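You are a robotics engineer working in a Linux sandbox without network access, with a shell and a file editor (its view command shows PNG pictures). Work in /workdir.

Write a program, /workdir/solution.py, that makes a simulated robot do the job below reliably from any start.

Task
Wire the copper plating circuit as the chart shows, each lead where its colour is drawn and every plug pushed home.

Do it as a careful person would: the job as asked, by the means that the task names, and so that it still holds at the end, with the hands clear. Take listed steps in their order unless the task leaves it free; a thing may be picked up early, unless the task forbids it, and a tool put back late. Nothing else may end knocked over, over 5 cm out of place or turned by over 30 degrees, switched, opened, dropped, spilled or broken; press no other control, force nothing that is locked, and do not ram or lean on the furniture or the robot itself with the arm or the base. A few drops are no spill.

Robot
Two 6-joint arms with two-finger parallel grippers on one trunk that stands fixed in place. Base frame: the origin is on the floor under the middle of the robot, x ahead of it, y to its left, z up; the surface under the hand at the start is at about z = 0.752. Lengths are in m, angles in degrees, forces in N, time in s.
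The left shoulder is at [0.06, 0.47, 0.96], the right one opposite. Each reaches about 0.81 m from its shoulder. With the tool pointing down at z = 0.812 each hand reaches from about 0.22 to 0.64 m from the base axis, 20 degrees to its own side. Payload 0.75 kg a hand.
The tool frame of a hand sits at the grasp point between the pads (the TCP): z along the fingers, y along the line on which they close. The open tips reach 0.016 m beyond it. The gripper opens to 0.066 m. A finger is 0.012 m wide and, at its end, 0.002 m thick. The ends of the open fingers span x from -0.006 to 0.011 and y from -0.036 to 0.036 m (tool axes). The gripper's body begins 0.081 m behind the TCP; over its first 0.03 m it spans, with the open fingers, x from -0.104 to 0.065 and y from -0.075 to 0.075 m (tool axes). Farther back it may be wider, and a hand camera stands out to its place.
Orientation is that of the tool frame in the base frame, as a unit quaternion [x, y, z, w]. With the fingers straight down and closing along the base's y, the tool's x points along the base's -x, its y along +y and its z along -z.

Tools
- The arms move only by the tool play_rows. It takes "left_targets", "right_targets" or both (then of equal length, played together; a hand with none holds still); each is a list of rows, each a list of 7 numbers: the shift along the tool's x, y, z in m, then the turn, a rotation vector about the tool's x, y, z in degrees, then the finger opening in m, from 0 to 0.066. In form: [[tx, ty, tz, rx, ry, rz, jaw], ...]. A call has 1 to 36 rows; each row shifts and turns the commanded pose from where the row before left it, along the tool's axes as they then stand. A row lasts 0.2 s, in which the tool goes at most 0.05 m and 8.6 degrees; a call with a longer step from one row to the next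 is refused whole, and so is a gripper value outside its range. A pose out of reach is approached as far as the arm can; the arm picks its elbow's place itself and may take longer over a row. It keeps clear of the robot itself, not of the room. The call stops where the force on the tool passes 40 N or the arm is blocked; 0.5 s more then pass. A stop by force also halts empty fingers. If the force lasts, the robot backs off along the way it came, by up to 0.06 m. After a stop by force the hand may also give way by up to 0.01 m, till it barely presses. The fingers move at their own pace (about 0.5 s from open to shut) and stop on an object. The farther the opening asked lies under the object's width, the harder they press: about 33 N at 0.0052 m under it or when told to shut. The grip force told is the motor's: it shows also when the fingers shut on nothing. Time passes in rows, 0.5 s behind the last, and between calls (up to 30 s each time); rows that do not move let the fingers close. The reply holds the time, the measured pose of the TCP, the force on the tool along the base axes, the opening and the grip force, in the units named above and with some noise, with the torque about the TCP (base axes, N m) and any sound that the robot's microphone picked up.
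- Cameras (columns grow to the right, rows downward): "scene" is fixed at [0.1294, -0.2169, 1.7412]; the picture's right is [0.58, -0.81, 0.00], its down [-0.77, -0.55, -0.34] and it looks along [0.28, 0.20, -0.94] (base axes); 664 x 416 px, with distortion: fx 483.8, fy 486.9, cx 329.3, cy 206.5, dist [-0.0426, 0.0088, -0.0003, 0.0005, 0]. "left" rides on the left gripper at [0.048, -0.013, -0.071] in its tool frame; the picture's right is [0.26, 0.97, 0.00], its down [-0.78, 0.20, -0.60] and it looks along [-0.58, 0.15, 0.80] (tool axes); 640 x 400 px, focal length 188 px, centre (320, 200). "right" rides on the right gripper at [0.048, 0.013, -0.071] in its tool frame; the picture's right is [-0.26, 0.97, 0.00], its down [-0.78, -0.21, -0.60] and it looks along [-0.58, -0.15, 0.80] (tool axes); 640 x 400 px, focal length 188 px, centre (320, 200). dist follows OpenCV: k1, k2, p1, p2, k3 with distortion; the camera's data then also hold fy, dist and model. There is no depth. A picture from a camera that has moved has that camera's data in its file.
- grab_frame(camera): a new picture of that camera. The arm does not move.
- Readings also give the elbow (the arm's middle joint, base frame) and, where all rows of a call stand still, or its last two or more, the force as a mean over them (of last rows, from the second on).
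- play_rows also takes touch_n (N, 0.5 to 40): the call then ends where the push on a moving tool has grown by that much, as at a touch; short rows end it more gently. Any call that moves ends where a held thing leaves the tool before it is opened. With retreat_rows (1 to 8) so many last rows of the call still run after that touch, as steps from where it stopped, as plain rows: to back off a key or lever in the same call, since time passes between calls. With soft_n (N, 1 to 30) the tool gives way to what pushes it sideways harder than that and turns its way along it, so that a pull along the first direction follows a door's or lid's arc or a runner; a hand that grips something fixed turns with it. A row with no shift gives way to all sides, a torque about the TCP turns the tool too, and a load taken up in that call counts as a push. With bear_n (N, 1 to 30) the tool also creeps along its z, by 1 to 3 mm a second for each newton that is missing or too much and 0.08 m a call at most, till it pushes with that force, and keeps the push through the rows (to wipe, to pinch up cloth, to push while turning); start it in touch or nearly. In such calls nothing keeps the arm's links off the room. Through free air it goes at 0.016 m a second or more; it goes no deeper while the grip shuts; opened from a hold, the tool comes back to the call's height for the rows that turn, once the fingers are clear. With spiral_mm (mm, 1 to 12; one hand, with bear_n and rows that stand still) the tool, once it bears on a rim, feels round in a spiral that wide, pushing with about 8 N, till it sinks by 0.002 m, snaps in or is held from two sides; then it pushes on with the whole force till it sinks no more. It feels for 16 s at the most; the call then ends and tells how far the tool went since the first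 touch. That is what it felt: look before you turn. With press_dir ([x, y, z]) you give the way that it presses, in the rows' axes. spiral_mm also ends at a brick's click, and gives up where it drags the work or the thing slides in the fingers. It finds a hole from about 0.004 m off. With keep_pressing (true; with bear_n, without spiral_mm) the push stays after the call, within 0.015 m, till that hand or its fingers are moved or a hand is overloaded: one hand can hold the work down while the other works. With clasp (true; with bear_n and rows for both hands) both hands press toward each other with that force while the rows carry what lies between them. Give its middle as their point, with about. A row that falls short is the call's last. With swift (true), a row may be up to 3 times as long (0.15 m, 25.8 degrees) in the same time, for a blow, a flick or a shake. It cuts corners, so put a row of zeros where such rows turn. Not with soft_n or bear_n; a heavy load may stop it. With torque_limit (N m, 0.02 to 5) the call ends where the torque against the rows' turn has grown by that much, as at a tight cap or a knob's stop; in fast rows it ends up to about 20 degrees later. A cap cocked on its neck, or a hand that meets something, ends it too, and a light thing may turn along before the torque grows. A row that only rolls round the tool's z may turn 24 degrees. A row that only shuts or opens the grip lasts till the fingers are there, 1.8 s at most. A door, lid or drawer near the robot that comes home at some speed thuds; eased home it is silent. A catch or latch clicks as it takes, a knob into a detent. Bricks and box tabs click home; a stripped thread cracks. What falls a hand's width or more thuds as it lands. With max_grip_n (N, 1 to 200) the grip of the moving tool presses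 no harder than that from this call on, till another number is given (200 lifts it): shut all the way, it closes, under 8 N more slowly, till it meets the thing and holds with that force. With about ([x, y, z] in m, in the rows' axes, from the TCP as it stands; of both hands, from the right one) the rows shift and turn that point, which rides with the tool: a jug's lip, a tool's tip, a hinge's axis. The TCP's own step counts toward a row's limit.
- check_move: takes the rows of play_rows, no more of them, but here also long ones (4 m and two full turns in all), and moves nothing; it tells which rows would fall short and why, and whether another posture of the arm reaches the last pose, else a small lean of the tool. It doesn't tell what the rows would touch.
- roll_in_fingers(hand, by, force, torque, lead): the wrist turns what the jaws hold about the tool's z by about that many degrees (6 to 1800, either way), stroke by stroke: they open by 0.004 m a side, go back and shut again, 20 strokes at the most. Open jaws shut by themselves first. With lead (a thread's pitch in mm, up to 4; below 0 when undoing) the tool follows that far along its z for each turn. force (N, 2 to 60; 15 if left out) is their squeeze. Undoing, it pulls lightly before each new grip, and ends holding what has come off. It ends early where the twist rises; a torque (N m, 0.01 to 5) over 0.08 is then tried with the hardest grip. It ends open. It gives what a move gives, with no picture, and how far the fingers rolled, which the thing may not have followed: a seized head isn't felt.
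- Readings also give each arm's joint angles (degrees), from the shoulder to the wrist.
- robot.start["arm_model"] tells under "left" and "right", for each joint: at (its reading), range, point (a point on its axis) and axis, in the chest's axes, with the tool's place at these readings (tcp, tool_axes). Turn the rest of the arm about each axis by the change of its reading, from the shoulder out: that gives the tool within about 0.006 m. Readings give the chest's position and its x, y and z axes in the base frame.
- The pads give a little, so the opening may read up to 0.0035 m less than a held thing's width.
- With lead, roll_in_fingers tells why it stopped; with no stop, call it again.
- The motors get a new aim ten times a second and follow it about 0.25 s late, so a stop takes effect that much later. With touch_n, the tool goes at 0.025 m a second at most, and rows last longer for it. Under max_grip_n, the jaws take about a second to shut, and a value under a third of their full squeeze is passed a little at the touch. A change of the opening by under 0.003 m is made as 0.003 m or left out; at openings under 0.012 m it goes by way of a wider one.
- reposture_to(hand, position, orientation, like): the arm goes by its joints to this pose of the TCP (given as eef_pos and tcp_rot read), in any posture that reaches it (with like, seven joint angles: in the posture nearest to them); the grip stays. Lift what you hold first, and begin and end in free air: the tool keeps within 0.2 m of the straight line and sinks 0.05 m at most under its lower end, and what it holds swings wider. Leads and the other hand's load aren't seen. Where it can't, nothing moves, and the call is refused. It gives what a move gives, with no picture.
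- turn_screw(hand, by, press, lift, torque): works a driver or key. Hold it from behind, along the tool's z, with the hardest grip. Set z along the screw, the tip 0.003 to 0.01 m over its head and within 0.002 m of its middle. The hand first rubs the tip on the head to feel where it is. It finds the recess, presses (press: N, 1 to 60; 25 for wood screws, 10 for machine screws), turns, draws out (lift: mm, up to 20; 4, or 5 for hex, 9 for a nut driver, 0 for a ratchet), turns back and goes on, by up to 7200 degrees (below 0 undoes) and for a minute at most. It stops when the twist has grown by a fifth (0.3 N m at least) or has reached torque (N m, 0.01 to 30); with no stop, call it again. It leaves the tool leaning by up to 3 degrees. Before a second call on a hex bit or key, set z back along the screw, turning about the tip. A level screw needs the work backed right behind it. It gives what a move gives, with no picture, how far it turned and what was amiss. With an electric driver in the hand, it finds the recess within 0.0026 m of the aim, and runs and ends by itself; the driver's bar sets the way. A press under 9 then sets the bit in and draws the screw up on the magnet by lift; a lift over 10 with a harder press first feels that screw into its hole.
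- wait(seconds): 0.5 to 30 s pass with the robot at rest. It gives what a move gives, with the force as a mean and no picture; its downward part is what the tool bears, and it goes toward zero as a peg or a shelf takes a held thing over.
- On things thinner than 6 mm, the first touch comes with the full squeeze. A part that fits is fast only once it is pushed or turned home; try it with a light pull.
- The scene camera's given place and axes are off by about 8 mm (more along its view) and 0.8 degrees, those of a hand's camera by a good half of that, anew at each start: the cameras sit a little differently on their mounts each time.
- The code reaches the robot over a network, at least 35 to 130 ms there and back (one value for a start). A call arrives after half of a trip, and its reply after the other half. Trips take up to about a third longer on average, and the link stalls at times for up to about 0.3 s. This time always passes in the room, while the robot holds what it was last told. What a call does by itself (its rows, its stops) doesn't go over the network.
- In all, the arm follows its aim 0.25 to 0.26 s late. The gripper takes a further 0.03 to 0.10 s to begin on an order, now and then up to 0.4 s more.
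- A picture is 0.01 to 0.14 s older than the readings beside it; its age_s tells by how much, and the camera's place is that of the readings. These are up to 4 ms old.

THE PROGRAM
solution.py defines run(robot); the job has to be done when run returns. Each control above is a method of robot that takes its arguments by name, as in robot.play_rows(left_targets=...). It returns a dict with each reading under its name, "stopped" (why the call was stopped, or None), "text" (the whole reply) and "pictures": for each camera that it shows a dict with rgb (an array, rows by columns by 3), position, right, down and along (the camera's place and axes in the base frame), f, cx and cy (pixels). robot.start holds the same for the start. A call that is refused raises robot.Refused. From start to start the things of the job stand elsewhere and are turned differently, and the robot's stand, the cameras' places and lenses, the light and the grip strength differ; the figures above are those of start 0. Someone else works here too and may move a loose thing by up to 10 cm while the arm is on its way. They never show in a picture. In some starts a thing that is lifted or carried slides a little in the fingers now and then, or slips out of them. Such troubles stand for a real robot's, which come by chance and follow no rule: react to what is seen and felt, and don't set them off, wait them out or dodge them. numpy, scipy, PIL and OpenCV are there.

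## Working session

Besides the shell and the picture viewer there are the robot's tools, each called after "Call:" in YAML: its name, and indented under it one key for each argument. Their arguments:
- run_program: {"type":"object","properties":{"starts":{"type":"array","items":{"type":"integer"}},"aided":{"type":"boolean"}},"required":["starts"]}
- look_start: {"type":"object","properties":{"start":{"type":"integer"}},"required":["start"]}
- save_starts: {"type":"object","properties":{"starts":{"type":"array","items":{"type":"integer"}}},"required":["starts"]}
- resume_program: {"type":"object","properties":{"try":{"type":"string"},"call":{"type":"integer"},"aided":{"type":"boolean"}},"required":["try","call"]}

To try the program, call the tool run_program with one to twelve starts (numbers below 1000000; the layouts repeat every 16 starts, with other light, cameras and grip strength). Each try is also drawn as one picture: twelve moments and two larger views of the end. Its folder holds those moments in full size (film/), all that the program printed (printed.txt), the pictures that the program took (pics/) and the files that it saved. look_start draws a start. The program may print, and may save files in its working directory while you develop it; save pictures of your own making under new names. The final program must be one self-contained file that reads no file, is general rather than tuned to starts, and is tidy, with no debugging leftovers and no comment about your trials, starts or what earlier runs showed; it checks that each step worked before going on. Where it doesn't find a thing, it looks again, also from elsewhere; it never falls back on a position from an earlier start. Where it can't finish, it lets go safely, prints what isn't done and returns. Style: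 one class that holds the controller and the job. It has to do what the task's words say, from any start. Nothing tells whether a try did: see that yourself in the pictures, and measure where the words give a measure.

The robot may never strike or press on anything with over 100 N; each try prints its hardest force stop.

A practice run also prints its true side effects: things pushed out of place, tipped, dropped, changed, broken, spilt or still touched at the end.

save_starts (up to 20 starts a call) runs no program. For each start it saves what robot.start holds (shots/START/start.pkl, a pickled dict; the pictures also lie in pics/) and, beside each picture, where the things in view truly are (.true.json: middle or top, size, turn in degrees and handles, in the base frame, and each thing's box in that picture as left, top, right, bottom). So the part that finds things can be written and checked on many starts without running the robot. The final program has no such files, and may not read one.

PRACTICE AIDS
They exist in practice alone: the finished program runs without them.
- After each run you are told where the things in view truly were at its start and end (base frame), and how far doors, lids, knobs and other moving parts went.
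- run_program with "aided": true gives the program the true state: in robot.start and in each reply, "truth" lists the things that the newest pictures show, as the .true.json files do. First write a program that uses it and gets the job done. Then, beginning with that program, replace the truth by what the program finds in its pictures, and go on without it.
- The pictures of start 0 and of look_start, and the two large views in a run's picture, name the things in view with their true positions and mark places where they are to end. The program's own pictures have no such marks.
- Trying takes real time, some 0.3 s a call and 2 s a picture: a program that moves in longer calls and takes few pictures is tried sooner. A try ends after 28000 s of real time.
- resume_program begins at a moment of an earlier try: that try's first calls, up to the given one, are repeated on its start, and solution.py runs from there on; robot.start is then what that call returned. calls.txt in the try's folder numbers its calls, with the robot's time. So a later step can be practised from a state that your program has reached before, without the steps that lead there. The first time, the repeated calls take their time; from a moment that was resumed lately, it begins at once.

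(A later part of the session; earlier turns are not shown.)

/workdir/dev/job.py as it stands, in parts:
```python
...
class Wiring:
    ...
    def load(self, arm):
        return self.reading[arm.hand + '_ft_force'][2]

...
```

```bash
cd /workdir; sed -n 270,530p dev/src/e_job.py; cat dev/dbg.py; cat dev/head_full.py; cat dev/sm.sh dev/build.sh dev/mont.py dev/ev.py
```

```text
    def grip(self, arm, plug):
        """Shuts the fingers on a plug, which they centre and line up."""
        frame = inv(self.tool(arm)) @ plug.frame
        self.set_jaw(arm, 0)
        if not self.holds(arm):
            raise RuntimeError('the fingers did not get the plug')
        frame = plug_frame(frame[:3, 3] * [1, 0, 1], unit(frame[:3, 0] * [1, 0, 1]), SIDEWAYS)
        arm.held = SimpleNamespace(colour=plug.colour, frame=frame, views=[], socket=None)
        self.note('expected', arm.held)

    def measure_grip(self, arm):
        """Looks where the plug sits in the fingers; tells whether it has slid."""
        if not self.holds(arm):
            raise RuntimeError('the plug has slipped out')
        held, view = arm.held, self.look(arm)
        view = SimpleNamespace(**{**vars(view), 'camera': arm.mount, 'free': np.ones_like(view.free)})
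        mask_fingers(view, arm.mount, self.width(arm), margin=0)
        held.views.append(view)
        kept = fit_held(held.views, held.colour, held.frame)
        fresh = max((fit_held([view], held.colour, frame) for frame in slid_frames(view, held.colour, held.frame)),
                    key=lambda plug: plug.quality)
        slid = fresh.quality > kept.quality + 0.08 and norm((fresh.place - kept.place)[:2]) > MM
        plug, held.views = (fresh, [view]) if slid else (kept, held.views)
        held.frame, held.quality = plug_frame(plug.place, plug.axis, SIDEWAYS), plug.quality
        self.note('held', held, 'SLID' if slid else '', '%.2f %.2f' % (kept.quality, fresh.quality))
        if plug.quality < 0.25:
            raise RuntimeError('the plug is not to be seen in the fingers')
        return slid

    def lower(self, arm, frame):
        """Brings the held plug down onto the table."""
        tool = frame @ inv(arm.held.frame)
        self.travel(arm, shifted(tool, 0.05 * UP), 0.07 if self.tool(arm)[2, 3] < 0.1 else TRAVEL_HEIGHT)
        self.move(arm, tool, speed=0.06, rest=1)

    def mend_grip(self, arm, frame):
        """Rests the plug on the table and lets it pivot in a light grip while the hand leans to the best angle."""
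        self.lower(arm, frame)
        self.set_jaw(arm, 0, force=3)
        back = -apply(inv(arm.held.frame), GRIP_POINT)[0]
        grip = grip_frame(BEST_ANGLE) @ pose(np.eye(3), [back - GRIP_BACK, 0, 0])
        grasp = frame @ inv(grip)
        self.move(arm, shifted(grasp, -MM * UP), rest=1)
        self.set_jaw(arm, 0)
        arm.held.frame, arm.held.views = grip, []
        self.move(arm, shifted(grasp, 0.06 * UP), rest=1)
        self.measure_grip(arm)

    def fetch(self, colour, names):
        """Picks up a plug so that it can go into one of these sockets; gives the arm and the first such socket."""
        arm, plug = self.find_plug(colour)
        self.pick_up(arm, plug)
        names = [name for name in names if self.plan_socket(arm, grip_frame(BEST_ANGLE + 3), name) is not None]
        if not names:
            raise RuntimeError('the arm that took the plug reaches none of its sockets')
        for mends in (1, 1, 0):
            for name in names[:2 - mends]:
                if grip_angle(arm.held.frame) < MOST_ANGLE and self.plan_socket(arm, arm.held.frame, name) is not None:
                    return arm, name
            if mends:
                self.mend_grip(arm, self.plan_rest(arm))
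        raise RuntimeError('no grip on the plug suits its socket')

    def regrip(self, colour, name, goal):
        """Takes hold of the plug that stands in a socket, with an arm that can also reach the goal socket."""
        arms = sorted(self.arms, key=lambda arm: -SIDE[arm.hand] * SOCKETS[goal][1])
        grips = [grip_frame(angle) for angle in ((40, 47, 54) if name == goal else (52, 45))]
        for arm, grip in [(arm, grip) for grip in grips for arm in arms]:
            if None not in (self.plan_socket(arm, grip, place) for place in (name, goal)):
                break
        else:
            raise RuntimeError(f'no arm reaches both {name} and {goal}')
        self.take_turn(arm)
        arm.jaw, yaw = PICK_JAW, self.plan_socket(arm, grip, name)
        tool = upright_frame(SOCKETS[name] + 8 * MM * UP, yaw) @ inv(grip)
        for back, up in ((0.04, 0.04), (0.03, 0.005)):
            self.travel(arm, shifted(tool, up * UP - back * tool[:3, 2]))
            plug = fit_standing(self.look(arm), colour, SOCKETS[name])
            self.note('standing', plug)
        if not plug.sure:
            self.standing.discard(name)
            raise RuntimeError(f'the plug is no longer in {name}')
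        tool = upright_frame(plug.place, yaw) @ inv(grip)
        self.move(arm, tool, speed=0.05, rest=1)
        self.settle(arm, tool, 1.5 * MM)
        self.grip(arm, plug)
        arm.held.socket = name
        return arm

    # ---- plugging in

    def tip(self, arm):
        return apply(self.tool(arm) @ arm.held.frame, [PIN, 0, 0])

    def over(self, arm, tip, yaw):
        """The tool pose that holds the plug upright with its tip at a point."""
        return upright_frame(tip + PIN * UP, yaw) @ inv(arm.held.frame)

    def bear_down(self, arm, line, stride, sunk, sway=0):
        """One step of a push along the vertical through the tool pose `line`; gives how far the hand sank.

        The command follows the hand by what it sank in the step before and spends the rest of the stride on force.
        With a sway, a rotation vector, the plug is also tilted about its pin.
        """
        q, tool, point = self.joints(arm), self.tool(arm), apply(arm.held.frame, [PIN, 0, 0])
        level = shifted(line, (tool[2, 3] - line[2, 3]) * UP)
        pivot = pose(np.eye(3), apply(level, point) + 5 * MM * UP)
        level = pivot @ twist(np.r_[0, 0, 0, np.ones(3) * sway]) @ inv(pivot) @ level
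        aligned = self.joints_for(arm, level)
        sink = (self.joints_for(arm, shifted(level, -MM * UP)) - aligned) / MM
        lever = np.array([apply(forward(arm.hand, q + step) - forward(arm.hand, q), point)[2]
                          for step in np.eye(6) * 0.01]) * 100
        bend = -COMPLIANCE * lever / (COMPLIANCE @ lever ** 2)
        self.play_joints(arm, [inverse(arm.hand, arm.command) + sink * sunk + bend * (stride - sunk)
                               + (0.8 if np.any(sway) else 0.5) * (aligned - q)])
        self.note('press', self.tip(arm) - min(SOCKETS.values(), key=lambda p: norm(p - self.tip(arm))), np.degrees(untwist(self.tool(arm) @ inv(line))[3:]))
        return np.clip(tool[2, 3] - self.tool(arm)[2, 3], 0, 5 * MM)

    def load(self, arm):
        return self.reading[arm.hand + '_ft_force'][2]

    def press(self, arm, line, floor, force):
        """Pushes the plug straight down till its tip is at the floor or it rests with that force."""
        sunk = 0
        for _ in range(15):
            sunk = self.bear_down(arm, line, 3.5 * MM, sunk)
            if self.tip(arm)[2] < floor or (self.load(arm) > force and sunk < 0.5 * MM):
                return

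    def rock_home(self, arm, floor):
        """Pushes the plug down its socket, rocking it a little where it binds; tells whether it snapped in."""
        line, sunk, rocks = self.tool(arm), 0, 0
        while rocks < 18 and self.tip(arm)[2] > floor:
            sway = np.sin(2.1 * rocks) * line[:3, 1] + 0.6 * np.sin(1.2 * rocks) * np.cross(line[:3, 1], UP)
            stride = np.clip(min(15 + rocks, 25) - self.load(arm), -2, 4) * 1.5 * MM
            sunk = self.bear_down(arm, line, stride + sunk / 2, sunk, sway * np.radians(min(1.4 + 0.12 * rocks, 3)))
            if 'snap' in self.reading['text']:
                return True
            rocks += rocks > 0 or self.load(arm) > 11
        return False

    def find_hole(self, arm, socket, yaw):
        """Sets the tip down, each time where the hole is most likely to be, until it sinks in."""
        spots = np.mgrid[-6:6.1:0.5, -6:6.1:0.5, 0:1].reshape(3, -1).T * MM
        along = unit((self.tip(arm) - (self.tool(arm) @ arm.mount)[:3, 3]) * [1, 1, 0])
        prior = np.exp(-0.5 * (((spots @ along + MM) / (1.3 * MM)) ** 2 + (spots @ np.cross(along, UP) / MM) ** 2)) + 0.003
        reach, likely = np.exp(-0.5 * (norm(spots[:, None] - spots, axis=2) / MM) ** 2), prior
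        for count in range(1, 15):
            aim = socket + spots[(reach @ likely).argmax()]
            for height in (6 * MM, 2 * MM):
                self.move(arm, self.over(arm, aim + height * UP, yaw), speed=0.03)
            self.note('peck', aim - socket, self.tip(arm) - socket)
            self.press(arm, self.over(arm, aim, yaw), socket[2] - 4 * MM, 7)
            if -4 * MM < (self.tip(arm) - socket)[2] < -0.7 * MM:
                self.press(arm, self.tool(arm), socket[2] - 4 * MM, 12)
            tip = self.tip(arm) - socket
            self.note('pecked', tip)
            if tip[2] < -4 * MM:
                return
            likely = likely * (1 - 0.9 * np.exp(-(norm(spots[:, :2] - tip[:2], axis=1) / (1.4 * MM)) ** 4))
            self.move(arm, shifted(self.tool(arm), 12 * MM * UP), speed=0.05, rest=1)
            if (count % 4 == 0 or tip[2] > 3 * MM or not self.holds(arm)) and self.measure_grip(arm):
                likely = prior
        raise RuntimeError('the pin did not find the hole')

    def stand_in(self, arm, name):
        """Carries the held plug to a socket and gets its pin into the hole."""
        arm.held.views, arm.held.socket = [], None
        for height in (45 * MM, 26 * MM, 12 * MM):
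            yaw = self.plan_socket(arm, arm.held.frame, name)
            if yaw is None:
                raise RuntimeError(f'the grip on the plug does not suit {name}')
            self.travel(arm, self.over(arm, SOCKETS[name] + height * UP, yaw))
            self.measure_grip(arm)
        self.find_hole(arm, SOCKETS[name], yaw)
        arm.held.socket = name
        self.standing.add(name)

    def let_go(self, arm):
        """Leaves the plug where it is and draws the hand back."""
        self.relax(arm)
        self.set_jaw(arm, RELEASE_JAW)
        arm.held, tool = None, self.tool(arm)
        self.move(arm, shifted(tool, -0.035 * tool[:3, 2] + 0.01 * UP), speed=0.08, rest=1)

    def push_in(self, arm, name, depth):
        """Pushes the plug down its socket, lets go and looks whether it is home."""
        colour, snapped = arm.held.colour, self.rock_home(arm, SOCKETS[name][2] - depth)
        self.let_go(arm)
        plug = fit_standing(self.look(arm), colour, SOCKETS[name])
        self.note('standing', snapped, plug)
        if snapped or (plug.sure and plug.gap < 1.5 * MM):
            self.home.add(name)

    # ---- the job

    def next_step(self, colour):
        """Gets one of a lead's plugs a step nearer to home."""
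        empty = [name for name in CHART[colour] if name not in self.standing]
        loose = [name for name in CHART[colour] if name in self.standing - self.home]
        if loose:
            name = CHART[colour][0] if CHART[colour][0] in empty else loose[0]
            arm = self.regrip(colour, loose[0], name)
            if name != loose[0]:
                self.move(arm, shifted(self.tool(arm), 0.04 * UP), speed=0.04, rest=1)
                self.standing.discard(loose[0])
                self.stand_in(arm, name)
        else:
            arm, name = self.fetch(colour, empty)
            self.stand_in(arm, name)
        self.push_in(arm, name, 2 * PIN if (loose or name == empty[0]) and is_firm(arm.held.frame) else 7 * MM)

    def start(self):
        for arm in self.arms:
            self.find_board(arm, make_view(self.robot.start['pictures'][arm.hand]))
        for arm in self.arms[::-1]:
            view = self.look_out(arm, *LOOKOUTS[0])
            for colour in CHART:
                for plug in find_plugs(view, colour)[::-1]:
                    self.note('seen', plug)
                    self.last_seen[colour] = plug


    def recover(self):
        """Frees the hands after a trouble: a plug that is still carried goes back onto the table."""
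        for arm in self.arms:
            if arm.held and self.holds(arm) and not arm.held.socket:
                self.move(arm, shifted(self.tool(arm), 0.03 * UP), speed=0.05)
                self.lower(arm, shifted(self.plan_rest(arm), 2 * MM * UP))
            if arm.jaw == 0:
                self.let_go(arm)
            if self.tool(arm)[2, 3] < 0.12:
                self.move(arm, shifted(self.tool(arm), 0.04 * UP), speed=0.08)

    def wire(self):
        self.start()
        for colour in CHART:
            for _ in range(7):
                if set(CHART[colour]) <= self.home:
                    break
                try:
                    self.next_step(colour)
                except (RuntimeError, self.robot.Refused) as trouble:
                    print(f'{colour} lead: {trouble}')
                    self.recover()
        self.inspect()
        for arm in self.arms:
            self.park(arm)

    def inspect(self):
        for arm in self.arms:
            self.take_turn(arm)
            arm.jaw = WIDE
            for x, z, pitch in ((-0.07, 0.2, 30), (-0.15, 0.18, 30)):
                self.travel(arm, pose(pointing(0, pitch), [x, 0.08 * SIDE[arm.hand], z]), 0.25)
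                view = self.look(arm)
                for colour, names in CHART.items():
                    for name in names:
                        self.note('inspect', name, fit_standing(view, colour, SOCKETS[name]))
import sys,pickle,time,glob; sys.path.insert(0,'/workdir/dev')
from job import *
np.set_printoptions(precision=1,suppress=True,linewidth=200)
def mm(v): return np.round(np.asarray(v)*1000,1)
class Tap:
    def __init__(s,robot): s.r=robot;s.start=robot.start;s.Refused=robot.Refused;s.n=0;s.pic=None
    def __getattr__(s,name):
        def call(**kw):
            s.n+=1;o=getattr(s.r,name)(**kw)
            if name=='grab_frame': s.pic=o['pictures'][kw['camera']];s.truth=o.get('truth')
            return o
        return call
class Debug(Wiring):
    verbose=True
    def __init__(s,robot):
        super().__init__(Tap(robot));s.views=[];s.hist=[]
    def note(s,*w):
        out=[]
        for x in w:
            if isinstance(x,SimpleNamespace) and hasattr(x,'place'): x=show(x)+(' gap %.1f'%(x.gap*1e3) if hasattr(x,'gap') else '')
            elif isinstance(x,SimpleNamespace):
                a=x.frame[:3,0];x='%s %s ang %.1f lean %.1f q %.2f'%(x.colour,mm(x.frame[:3,3]),np.degrees(np.arctan2(a[0],a[2])),np.degrees(a[1]),getattr(x,'quality',0))
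            elif isinstance(x,np.ndarray) and not(w[0]=='press' and x is w[-1]): x=mm(x)
            out.append(x)
        if w[0] in('press','peck'):
            h=s.hist[-1];r=h['r'];out+=['lag',h['q']-h['qc'],'F',r[h['hand']+'_ft_force'],r[h['hand']+'_gripper_width']]
        print('  *',*out)
    def bear_down(s,*a,**k):
        v,s.verbose=s.verbose,False
        try: return super().bear_down(*a,**k)
        finally: s.verbose=v
    def next_step(s,colour):
        s.checkpoint(colour);return super().next_step(colour)
    def checkpoint(s,name):
        print('CHECKPOINT',name,s.robot.n)
        pickle.dump({k:v for k,v in vars(s).items() if k not in('robot','views','hist','reading','start')},open('state_%d.pkl'%s.robot.n,'wb'))
    def play(s,arm,commands,**kw):
        err=None
        try: super().play(arm,commands,**kw)
        except RuntimeError as e: err=e
        ok=err is None;h=arm.hand;r=s.reading
        s.hist.append(dict(n=s.robot.n,hand=h,command=arm.command,q=s.joints(arm),qc=inverse(h,arm.command),tool=s.tool(arm),r={k:v for k,v in r.items() if k not in('pictures','truth')}))
        extra=[l for l in r['text'].split('\n') if not l.startswith(('left_','right_','chest','clock')) and 'joints allow' not in l]
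        if s.verbose or extra or not ok: print('#%d'%s.robot.n,h,len(commands),'t',r['clock'],'at',mm(s.tool(arm)[:3,3]),'lag',np.round(s.joints(arm)-inverse(h,arm.command),1),'F',r[h+'_ft_force'],'w',r[h+'_gripper_width'],r[h+'_finger_force'],kw or '',r['stopped'] or '',extra or '')
        if err: raise err
    def move(s,arm,*tools,**kw):
        ok=super().move(arm,*tools,**kw)
        if s.verbose>1: print('     miss',mm(s.tool(arm)[:3,3]-tools[-1][:3,3]),np.degrees(untwist(s.tool(arm)@inv(tools[-1]))[3:]),'q',np.round(s.joints(arm)))
        return ok
    def look(s,arm,*a,**k):
        v=super().look(arm,*a,**k);f=v.fit
        print('#%d'%s.robot.n,'look',len(s.views),arm.hand,v.anchored,f and 'q %.2f n %d s %.1f %s %s'%(f.quality,f.count,f.surprise,mm(f.twist[:3]),np.degrees(f.twist[3:])))
        v.index=len(s.views);v.tool=v.camera@inv(arm.mount)
        if s.robot.truth:
            B=s.calibration(arm,np.zeros(6),arm.errors)[0][:3,3];B=np.array([.4185 if B[0]<.443 else .4685,round(B[1]/.05)*.05,.74])
            near=[t for t in s.robot.truth if 'plug' in t['name'] and norm(np.array(t['centre'])-B-v.tool[:3,3])<.09]
            print('       truth',' | '.join('%s %s yaw %d tilt %d'%(t['name'][:3],mm(np.array(t['centre'])-B),t['yaw']+90,t['tilt']) for t in near),'; tool pitch %.1f'%np.degrees(np.arccos(-v.tool[2,2])),
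               ('held centre %s'%mm(apply(v.tool@arm.held.frame,[-.0115,0,0])) if arm.held else ''))
        s.views.append(dict(pic=s.robot.pic,truth=s.robot.truth,hand=arm.hand,camera=v.camera,mount=arm.mount,width=s.width(arm),call=s.robot.n,anchored=v.anchored,held=arm.held and dict(colour=arm.held.colour,frame=arm.held.frame),standing=set(s.standing),model=s.tool(arm)))
        return v
    def save(s): pickle.dump(s.views,open('views.pkl','wb'));pickle.dump(s.hist,open('hist.pkl','wb'))
def restore(d):
    v=make_view(d['pic']);v.camera=d['camera'];v.tool=d['camera']@inv(d['mount']);mask_fingers(v,d['mount'],d['width']);v.light=table_colour(v);return v
def show(p):
    if not hasattr(p,'quality'): return str(p)
    return '%s %s yaw %.1f pitch %.1f q %.2f sh %.2f like %.2f'%(p.colour,mm(p.place),np.degrees(np.arctan2(-p.axis[1],-p.axis[0])),np.degrees(np.arcsin(p.axis[2])),p.quality,p.shown,getattr(p,'likeness',0))

def harness(robot,resume=None,go=None):
    import traceback,builtins
    out=sys.stdout;sys.stdout=open('log.txt','w');c=Debug(robot);t=time.time()
    try:
        if resume:
            vars(c).update(pickle.load(open(glob.glob('/workdir/runs/%s/state_%d.pkl'%resume)[0],'rb')));c.robot.n=resume[1];c.start=lambda:None
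        (go or Debug.wire)(c)
    except Exception as e: print(traceback.format_exc());out.write('CRASH '+repr(e)[:150])
    finally:
        vars(c).pop('start',None);c.save();sys.stdout.close();sys.stdout=out
        L=open('log.txt').read().split('\n')
        print(' home %d, calls %d, clock %.0f, real %.0f'%(len(c.home),c.robot.n,c.reading['clock'],time.time()-t),[l[:70] for l in L if ' lead: ' in l][:5])
import sys
sys.path.insert(0, '/workdir/dev')
from dbg import *
def run(robot):
    harness(robot)
# short story of a run
grep "CHECKP\|lead: \|\* held\|pecked\|\* standing\|snap\|stopped\|heard\|Error\|reach" /workdir/runs/$1/log.txt | python3 -c "
import sys,re
out=''
for l in sys.stdin:
    l=l.rstrip()
    if 'CHECKP' in l: out+='\n'+l[11:]+':'
    elif '* held' in l: m=re.search(r'ang ([\d.-]+).*q ([\d.]+) (SLID)?',l);out+=' h%.0f/%s%s'%(float(m[1]),m[2][1:],'!SLID' if m[3] else '')
    elif 'pecked' in l: out+=' p%.0f'%float(re.findall(r'-?\d+\.\d*',l)[2])
    elif '* standing' in l: m=re.search(r' q ([\d.]+).*gap (.*)',l);out+=' s%s/%s'%(m[2],m[1][1:])
    elif 'snap' in l: out+=' SNAP(%s %.0fN)'%(l.split()[0],float(re.search(r'F \[.*?, .*?, (.*?)\]',l)[1]))
    elif l.startswith('#'): out+=' {'+l.split()[0]+' '+re.sub(r'.* w [\d.]+ [\d.-]+','',l).strip()[:150]+'}'
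    else: out+=' <'+l[:90]+'>'
print(out)"
cd /workdir/dev/src; cat [a-z]_*.py > ../job.py
import sys,pickle; sys.path.insert(0,'/workdir/dev')
from dbg import *
V=pickle.load(open(sys.argv[1]+'/views.pkl','rb'));idx=eval(sys.argv[2]);crop=eval(sys.argv[3]) if len(sys.argv)>3 else (0,0,640,400,1,3)
x0,y0,x1,y1,k,n=crop
ims=[]
for i in idx:
    im=cv2.resize(V[i]['pic']['rgb'][y0:y1,x0:x1],None,fx=k,fy=k,interpolation=cv2.INTER_CUBIC);cv2.putText(im,str(i),(5,22),0,.7,(255,0,255),2);ims.append(im)
while len(ims)%n: ims.append(ims[0]*0)
cv2.imwrite('/workdir/view/a.png',np.vstack([np.hstack(ims[i:i+n]) for i in range(0,len(ims),n)])[:,:,::-1])
import sys,pickle,glob,json,re; sys.path.insert(0,'/workdir/dev')
from dbg import *
LAY=pickle.load(open('/workdir/dev/layouts.pkl','rb'))
def origin(run): return LAY[int(re.search(r'start(\d+)',run).group(1))%16]['B']
def true_plugs(d,B):
    out=[]
    for t in d['truth'] or []:
        if 'banana plug' in t['name']:
            a=turn('z',t['yaw']+90)@[-1,0,0.]
            out.append(SimpleNamespace(colour=t['name'].split()[0],centre=np.array(t['centre'])-B,axis=a,tilt=t['tilt'],place=np.array(t['centre'])-B+a*.0115))
    return out
def table_colour(view):
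    pixels = np.mgrid[:400:4, :640:4][::-1].reshape(2, -1).T.astype(float)
    on_table = (cast(view.camera[:3, 3], rays(view, view.camera, pixels))[1] == PAINT['table'][0]).all(1)
    return np.median(sample(view.rgb, pixels[on_table & is_free(view, pixels)]), 0)
```

```bash
cd /workdir; ls runs; for s in 101 114 115 112; do echo == $s; sh dev/sm.sh 015_start$s; done; ls runs/015_start114 runs/015_start114/film; nproc
```

```text
002_start0
003_start0
004_start5
005_start5
006_start5
007_start5
008_start5
009_start5
010_start12
010_start5
011_start100
011_start101
011_start102
011_start103
011_start104
011_start105
011_start106
011_start107
011_start108
011_start109
012_start101
012_start112
013_start101
014_start101
015_start101
015_start112
015_start114
015_start115
== 101

red 6: h57/.63 h61/.63 h62/.64 h62/.63 p1 p1 p1 p1 h62/.63 p-5 SNAP(#63 21N) s0.8/.67
red 67: h78/.64 h55/.58 h57/.56 h58/.51 h59/.52 p-5 SNAP(#101 12N) s0.7/.68
blue 105: h54/.51 h56/.47 h57/.49 h56/.49 p-0 p-0 p-5 SNAP(#143 12N) s0.9/.47
blue 147: h62/.60 h64/.45 h65/.49 h65/.46 p-0 p-0 p-1 p-0 h66/.47 p-5 SNAP(#201 9N) s0.7/.59
yellow 205: h55/.64 h56/.59 h56/.58 h55/.58 p-5 SNAP(#232 12N) s0.8/.63
yellow 236: h54/.65 h55/.54 h53/.53 h53/.54 p-0 p-5 SNAP(#267 20N) s2.0/.59
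black 271: h59/.67 h60/.64 h60/.64 h60/.65 p-4 SNAP(#298 13N) s0.6/.74
black 302: h68/.64 h58/.62 h60/.67 <black lead: the grip on the plug does not suit cathode>
black 329: h59/.70 h62/.70 <black lead: the grip on the plug does not suit cathode>
black 349: h58/.66 h59/.66 <black lead: the grip on the plug does not suit cathode>
black 369: h60/.69 h54/.60 h55/.63 h61/.64 <black lead: the grip on the plug does not suit cathode>
black 398: h60/.68 h56/.60 h58/.63 <black lead: the grip on the plug does not suit cathode>
black 425: h59/.67 h56/.66 h59/.70 <black lead: the grip on the plug does not suit cathode>
== 114

red 6: h54/.65 h54/.64 h54/.63 h55/.65 p-4 SNAP(#34 15N) s0.6/.64
red 38: h53/.49 h52/.57 h52/.54 h52/.54 p-5 SNAP(#64 13N) s0.7/.63
blue 68: h90/.36 h72/.59!SLID h73/.57!SLID <blue lead: no grip on the plug suits its socket>
blue 101: h81/.56 h56/.60 h60/.58 h60/.58 h60/.58 p-4 SNAP(#136 11N) s0.8/.51
blue 140: <blue lead: the plug is not where it was>
blue 147: <blue lead: the plug is not where it was>
blue 154: <blue lead: the plug is not where it was>
blue 161: <blue lead: no blue plug was found within reach>
blue 186: <blue lead: the plug is not where it was>
yellow 194: h71/.62 h66/.65!SLID h68/.53 h71/.52 h71/.56 p-5 SNAP(#230 13N) s-0.1/.67
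yellow 234: h70/.49 h65/.64!SLID h66/.46 h66/.45 h66/.42 p-0 p-0 p-0 p-4 SNAP(#285 16N) s-1.0/.39
black 289: h54/.68 h58/.69 h58/.69 h58/.67 p-4 s7.0/.82
black 318: s4.6/.62 s7.3/.64 h52/.56 h51/.55 h51/.60 p-4 SNAP(#342 12N) s0.6/.74
black 346: h71/.67 h57/.67 h60/.65 h62/.64 h65/.70 p0 p0 p-6 SNAP(#401 23N) s-0.0/.80
== 115

red 6: h53/.62 h54/.60 h55/.61 h55/.62 p1 p2 p-9 SNAP(#47 12N) s0.9/.59
red 51: h53/.62 h53/.48 h53/.49 h53/.51 p-9 SNAP(#81 12N) s1.1/.62
blue 85: h56/.57 h57/.50 h57/.49 h58/.48 p-4 SNAP(#116 15N) s0.9/.48
blue 120: <blue lead: no blue plug was found within reach>
blue 145: <blue lead: no blue plug was found within reach>
blue 171: <blue lead: no blue plug was found within reach>
blue 197: <blue lead: no blue plug was found within reach>
blue 223: <blue lead: no blue plug was found within reach>
blue 249: <blue lead: no blue plug was found within reach>
yellow 275: h58/.65 h58/.65 h58/.60 h57/.61 p1 p-5 SNAP(#306 18N) s0.8/.70
yellow 310: h53/.67 h54/.39 h54/.37 h55/.36 p-5 SNAP(#339 14N) s1.9/.51
black 343: h57/.71 h58/.62 h58/.61 h57/.63 p1 p-5 SNAP(#375 12N) s0.5/.76
black 379: h67/.74 h58/.73 h61/.63 h61/.58 h62/.64 p0 p-4 SNAP(#418 10N) s0.0/.73
== 112

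red 6: h52/.54 h52/.53 h55/.61 h56/.59 p1 p0 p-5 SNAP(#42 13N) s0.9/.53
red 46: h69/.56 h54/.47 h53/.43 h53/.38 h55/.38 p0 p0 p0 p0 h56/.38 p0 p0 p0 p0 h57/.40 p0 p0 p0 p0 h57/.40 p0 p0 <red lead: the pin did not find the hole>
red 167: h51/.53 h52/.48 h53/.52 h53/.52 p-0 p-5 SNAP(#204 17N) s0.7/.63
blue 208: h78/.51 h55/.49 h55/.42 h55/.39 h60/.41 p0 p0 p0 p0 h64/.42 p0 p1 p-10 <blue lead: the left arm was stopped: out of reach>
blue 283: s7.5/.53 s7.0/.49 SNAP(#299 17N) s2.1/.45
blue 303: h58/.58 h60/.47 h59/.45 h60/.45 p-5 SNAP(#334 17N) s0.5/.57
yellow 338: h54/.62 h52/.54 h54/.56 h55/.54 p-5 SNAP(#366 14N) s0.9/.66
yellow 370: h54/.68 h56/.45 h55/.51 h54/.51 p-6 SNAP(#396 12N) s0.9/.54
black 400: h54/.70 h54/.65 h54/.68 h54/.67 p-5 SNAP(#433 15N) s0.1/.79
black 437: h72/.65 h56/.58 h56/.45 h60/.54 h66/.60 p-4 SNAP(#474 15N) s-0.1/.77
runs/015_start114:
calls.txt
film
film.png
hist.pkl
log.txt
pics
printed.txt
solution.py
state_101.pkl
state_140.pkl
state_147.pkl
state_154.pkl
state_161.pkl
state_186.pkl
state_194.pkl
state_234.pkl
state_289.pkl
state_318.pkl
state_346.pkl
state_38.pkl
state_6.pkl
state_68.pkl
views.pkl

runs/015_start114/film:
00_0s.png
01_26s.png
02_50s.png
03_83s.png
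04_116s.png
05_149s.png
06_189s.png
07_248s.png
08_310s.png
09_404s.png
10_506s.png
11_602s.png
2
```

View /workdir/runs/015_start114/film.png

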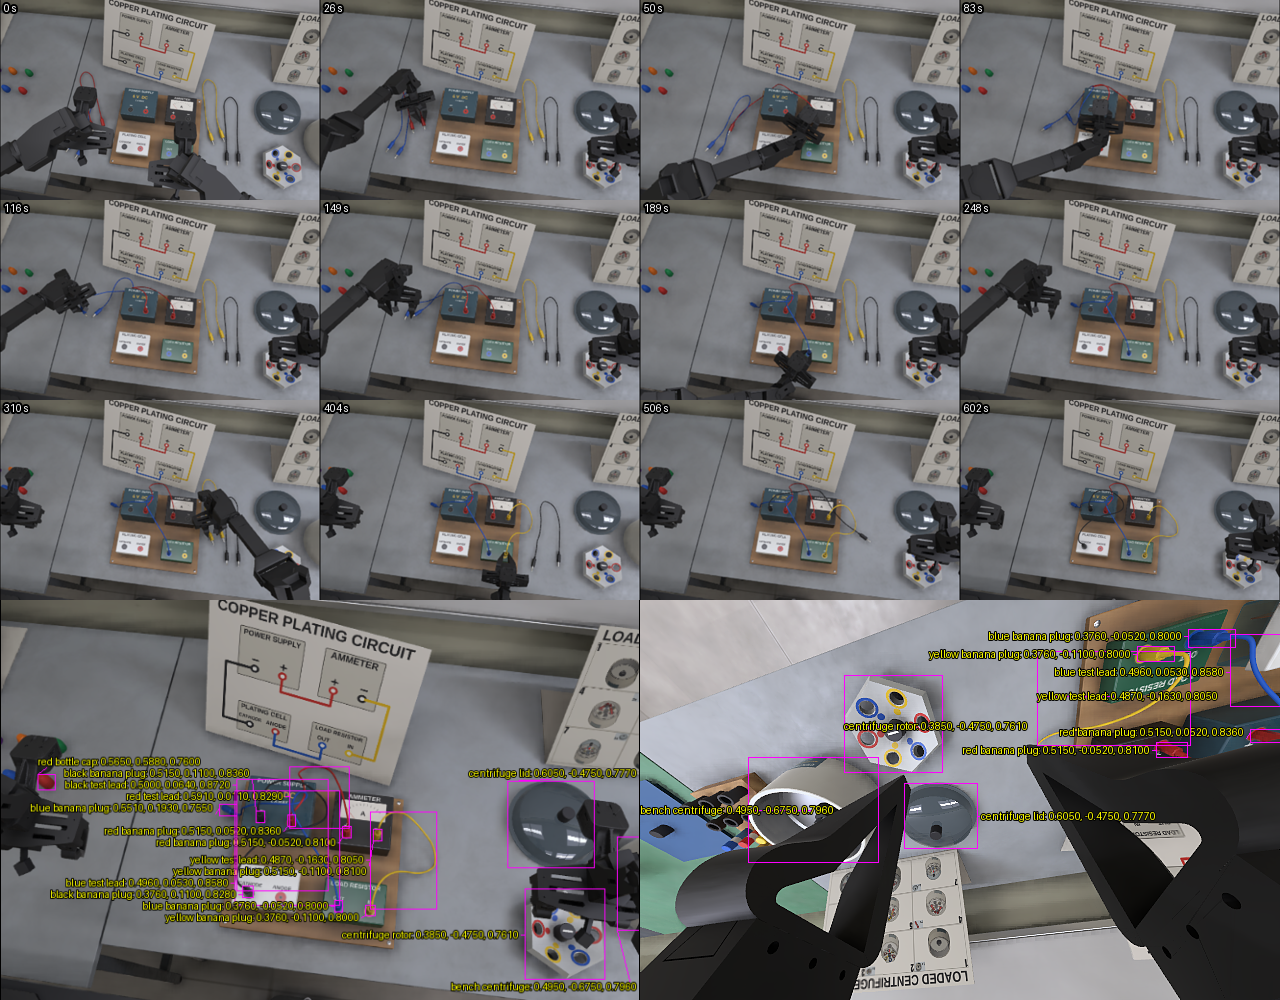

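View /workdir/runs/015_start115/film.png

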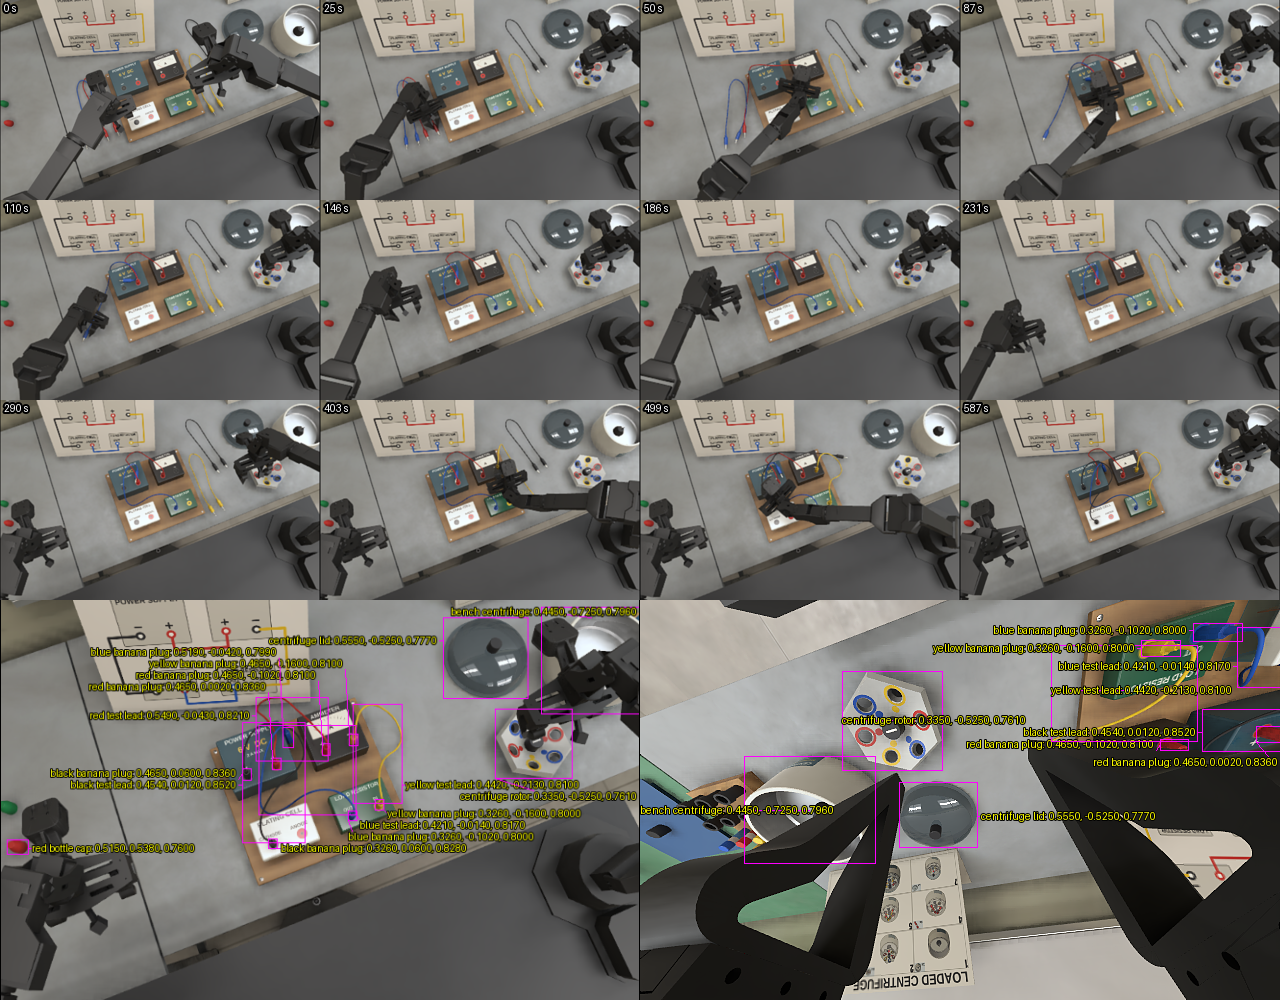

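```bash
cd /workdir; cat > dev/t28.py <<'E'
import sys,pickle,glob; sys.path.insert(0,'/workdir/dev')
from dbg import *
runs=sys.argv[1].split(',');idx=int(sys.argv[2])
ims=[]
for r in runs:
    V=pickle.load(open('/workdir/runs/%s/views.pkl'%r,'rb'))
    im=V[idx]['pic']['rgb'].copy();cv2.putText(im,r,(5,22),0,.7,(255,0,255),2);ims.append(im)
while len(ims)%2: ims.append(ims[0]*0)
cv2.imwrite('/workdir/view/a.png',np.vstack([np.hstack(ims[i:i+2]) for i in range(0,len(ims),2)])[:,:,::-1])
E
python3 dev/t28.py 015_start101,015_start112,015_start114,015_start115 1; ls shots; python3 -c "
import pickle,numpy as np
L=pickle.load(open('dev/layouts.pkl','rb'))
print(type(L),L[0])
"
```

```text
0
1
10
11
12
13
14
15
2
3
4
5
6
7
8
9
<class 'dict'> {'B': array([ 0.41868773, -0.05024444,  0.74      ]), 'things': [{'name': 'red test lead', 'centre': [0.518, 0.173, 0.742], 'corners': [[0.396, 0.171, 0.747], [0.616, 0.145, 0.742], [0.618, 0.174, 0.742], [0.41, 0.213, 0.747]], 'top_z': 0.747, 'box': [289, 160, 336, 226]}, {'name': 'red banana plug', 'centre': [0.385, 0.221, 0.747], 'size': [0.013, 0.013, 0.057], 'yaw': -108.0, 'tilt': 90, 'foot_top_z': [0.74, 0.753], 'box': [335, 152, 352, 171]}, {'name': 'red banana plug', 'centre': [0.371, 0.179, 0.747], 'size': [0.013, 0.013, 0.057], 'yaw': -108.0, 'tilt': 90, 'foot_top_z': [0.74, 0.753], 'box': [321, 141, 337, 161]}, {'name': 'yellow test lead', 'centre': [0.406, -0.293, 0.743], 'corners': [[0.287, -0.303, 0.747], [0.504, -0.318, 0.742], [0.51, -0.292, 0.742], [0.292, -0.259, 0.747]], 'top_z': 0.747, 'box': [54, 13, 118, 147]}, {'name': 'yellow banana plug', 'centre': [0.265, -0.257, 0.747], 'size': [0.013, 0.013, 0.057], 'yaw': -96.0, 'tilt': 90, 'foot_top_z': [0.74, 0.753], 'box': [77, 0, 95, 30]}, {'name': 'yellow banana plug',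 'centre': [0.261, -0.3, 0.747], 'size': [0.013, 0.013, 0.057], 'yaw': -96.0, 'tilt': 90, 'foot_top_z': [0.74, 0.753], 'box': [45, 0, 60, 15]}, {'name': 'blue test lead', 'centre': [0.387, 0.25, 0.742], 'corners': [[0.294, 0.171, 0.747], [0.309, 0.164, 0.745], [0.469, 0.306, 0.742], [0.441, 0.328, 0.742]], 'top_z': 0.747, 'box': [330, 116, 376, 198]}, {'name': 'blue banana plug', 'centre': [0.298, 0.222, 0.747], 'size': [0.013, 0.013, 0.057], 'yaw': -126.0, 'tilt': 90, 'foot_top_z': [0.74, 0.753], 'box': [347, 117, 372, 135]}, {'name': 'blue banana plug', 'centre': [0.272, 0.187, 0.747], 'size': [0.013, 0.013, 0.057], 'yaw': -126.0, 'tilt': 90, 'foot_top_z': [0.74, 0.753], 'box': [336, 97, 362, 117]}, {'name': 'black test lead', 'centre': [0.563, -0.408, 0.742], 'corners': [[0.44, -0.419, 0.747], [0.666, -0.424, 0.742], [0.663, -0.397, 0.742], [0.453, -0.377, 0.747]], 'top_z': 0.747, 'box': [18, 94, 73, 155]}, {'name': 'black banana plug', 'centre': [0.427, -0.37, 0.747], 'size': [0.013, 0.013, 0.057], 'yaw': -106.0, 'tilt': 90, 'foot_top_z': [0.74, 0.753], 'box': [41, 79, 55, 109]}, {'name': 'black banana plug', 'centre': [0.415, -0.412, 0.747], 'size': [0.013, 0.013, 0.057], 'yaw': -106.0, 'tilt': 90, 'foot_top_z': [0.74, 0.753], 'box': [8, 63, 25, 95]}, {'name': 'wiring chart', 'centre': [0.696, -0.11, 0.873], 'size': [0.42, 0.193, 0.265], 'yaw': -90.0, 'tilt': 0, 'foot_top_z': [0.74, 1.005], 'box': [52, 213, 277, 341]}]}
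```

View /workdir/view/a.png

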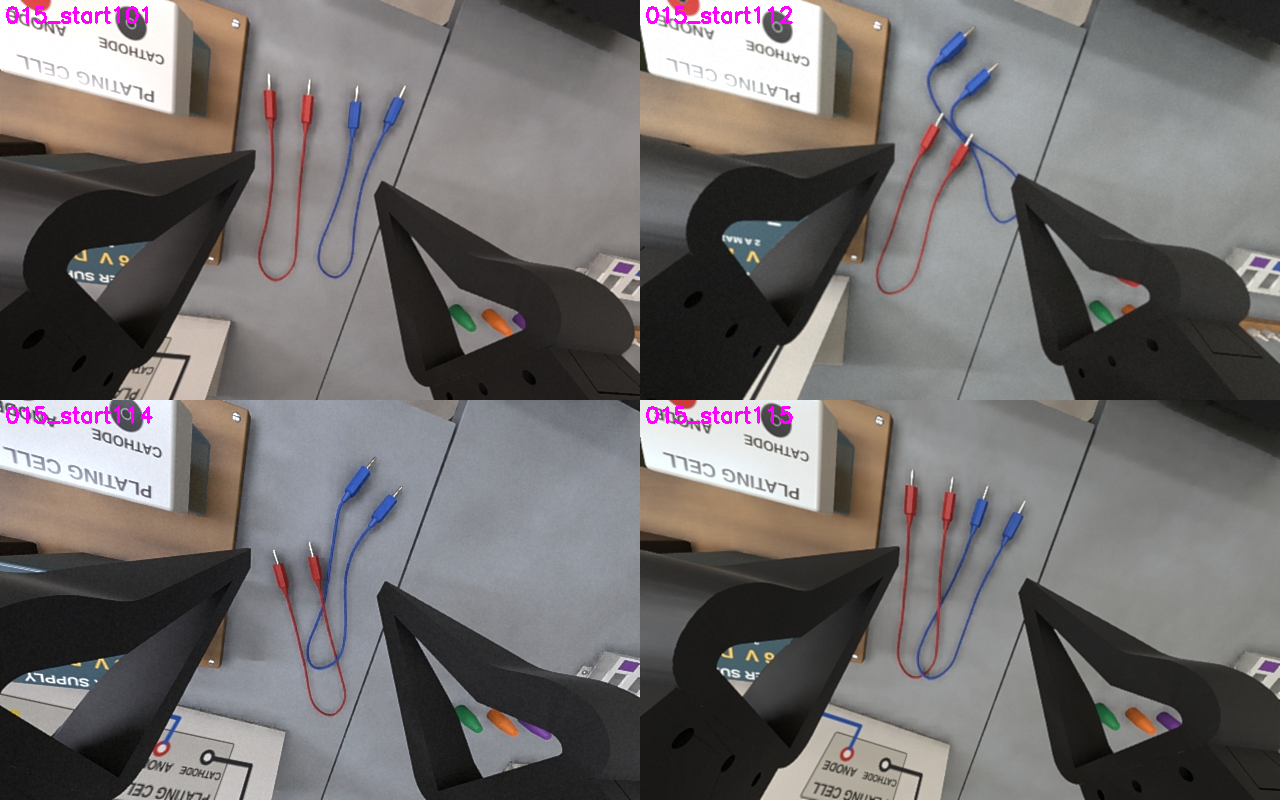

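```bash
cd /workdir; cat > dev/t29.py <<'E'
import sys,pickle,glob; sys.path.insert(0,'/workdir/dev')
from dbg import *
ims=[]
for r,idx,(x0,y0) in eval(sys.argv[1]):
    V=pickle.load(open('/workdir/runs/%s/views.pkl'%r,'rb'))
    im=cv2.resize(V[idx]['pic']['rgb'][y0:y0+130,x0:x0+100],None,fx=6,fy=6,interpolation=cv2.INTER_CUBIC);cv2.putText(im,r,(5,22),0,.7,(255,0,255),2);ims.append(im)
cv2.imwrite('/workdir/view/a.png',np.hstack(ims)[:,:,::-1])
E
python3 dev/t29.py "[('015_start114',1,(275,190)),('015_start115',1,(240,170))]"
```

```text
(no output)
```

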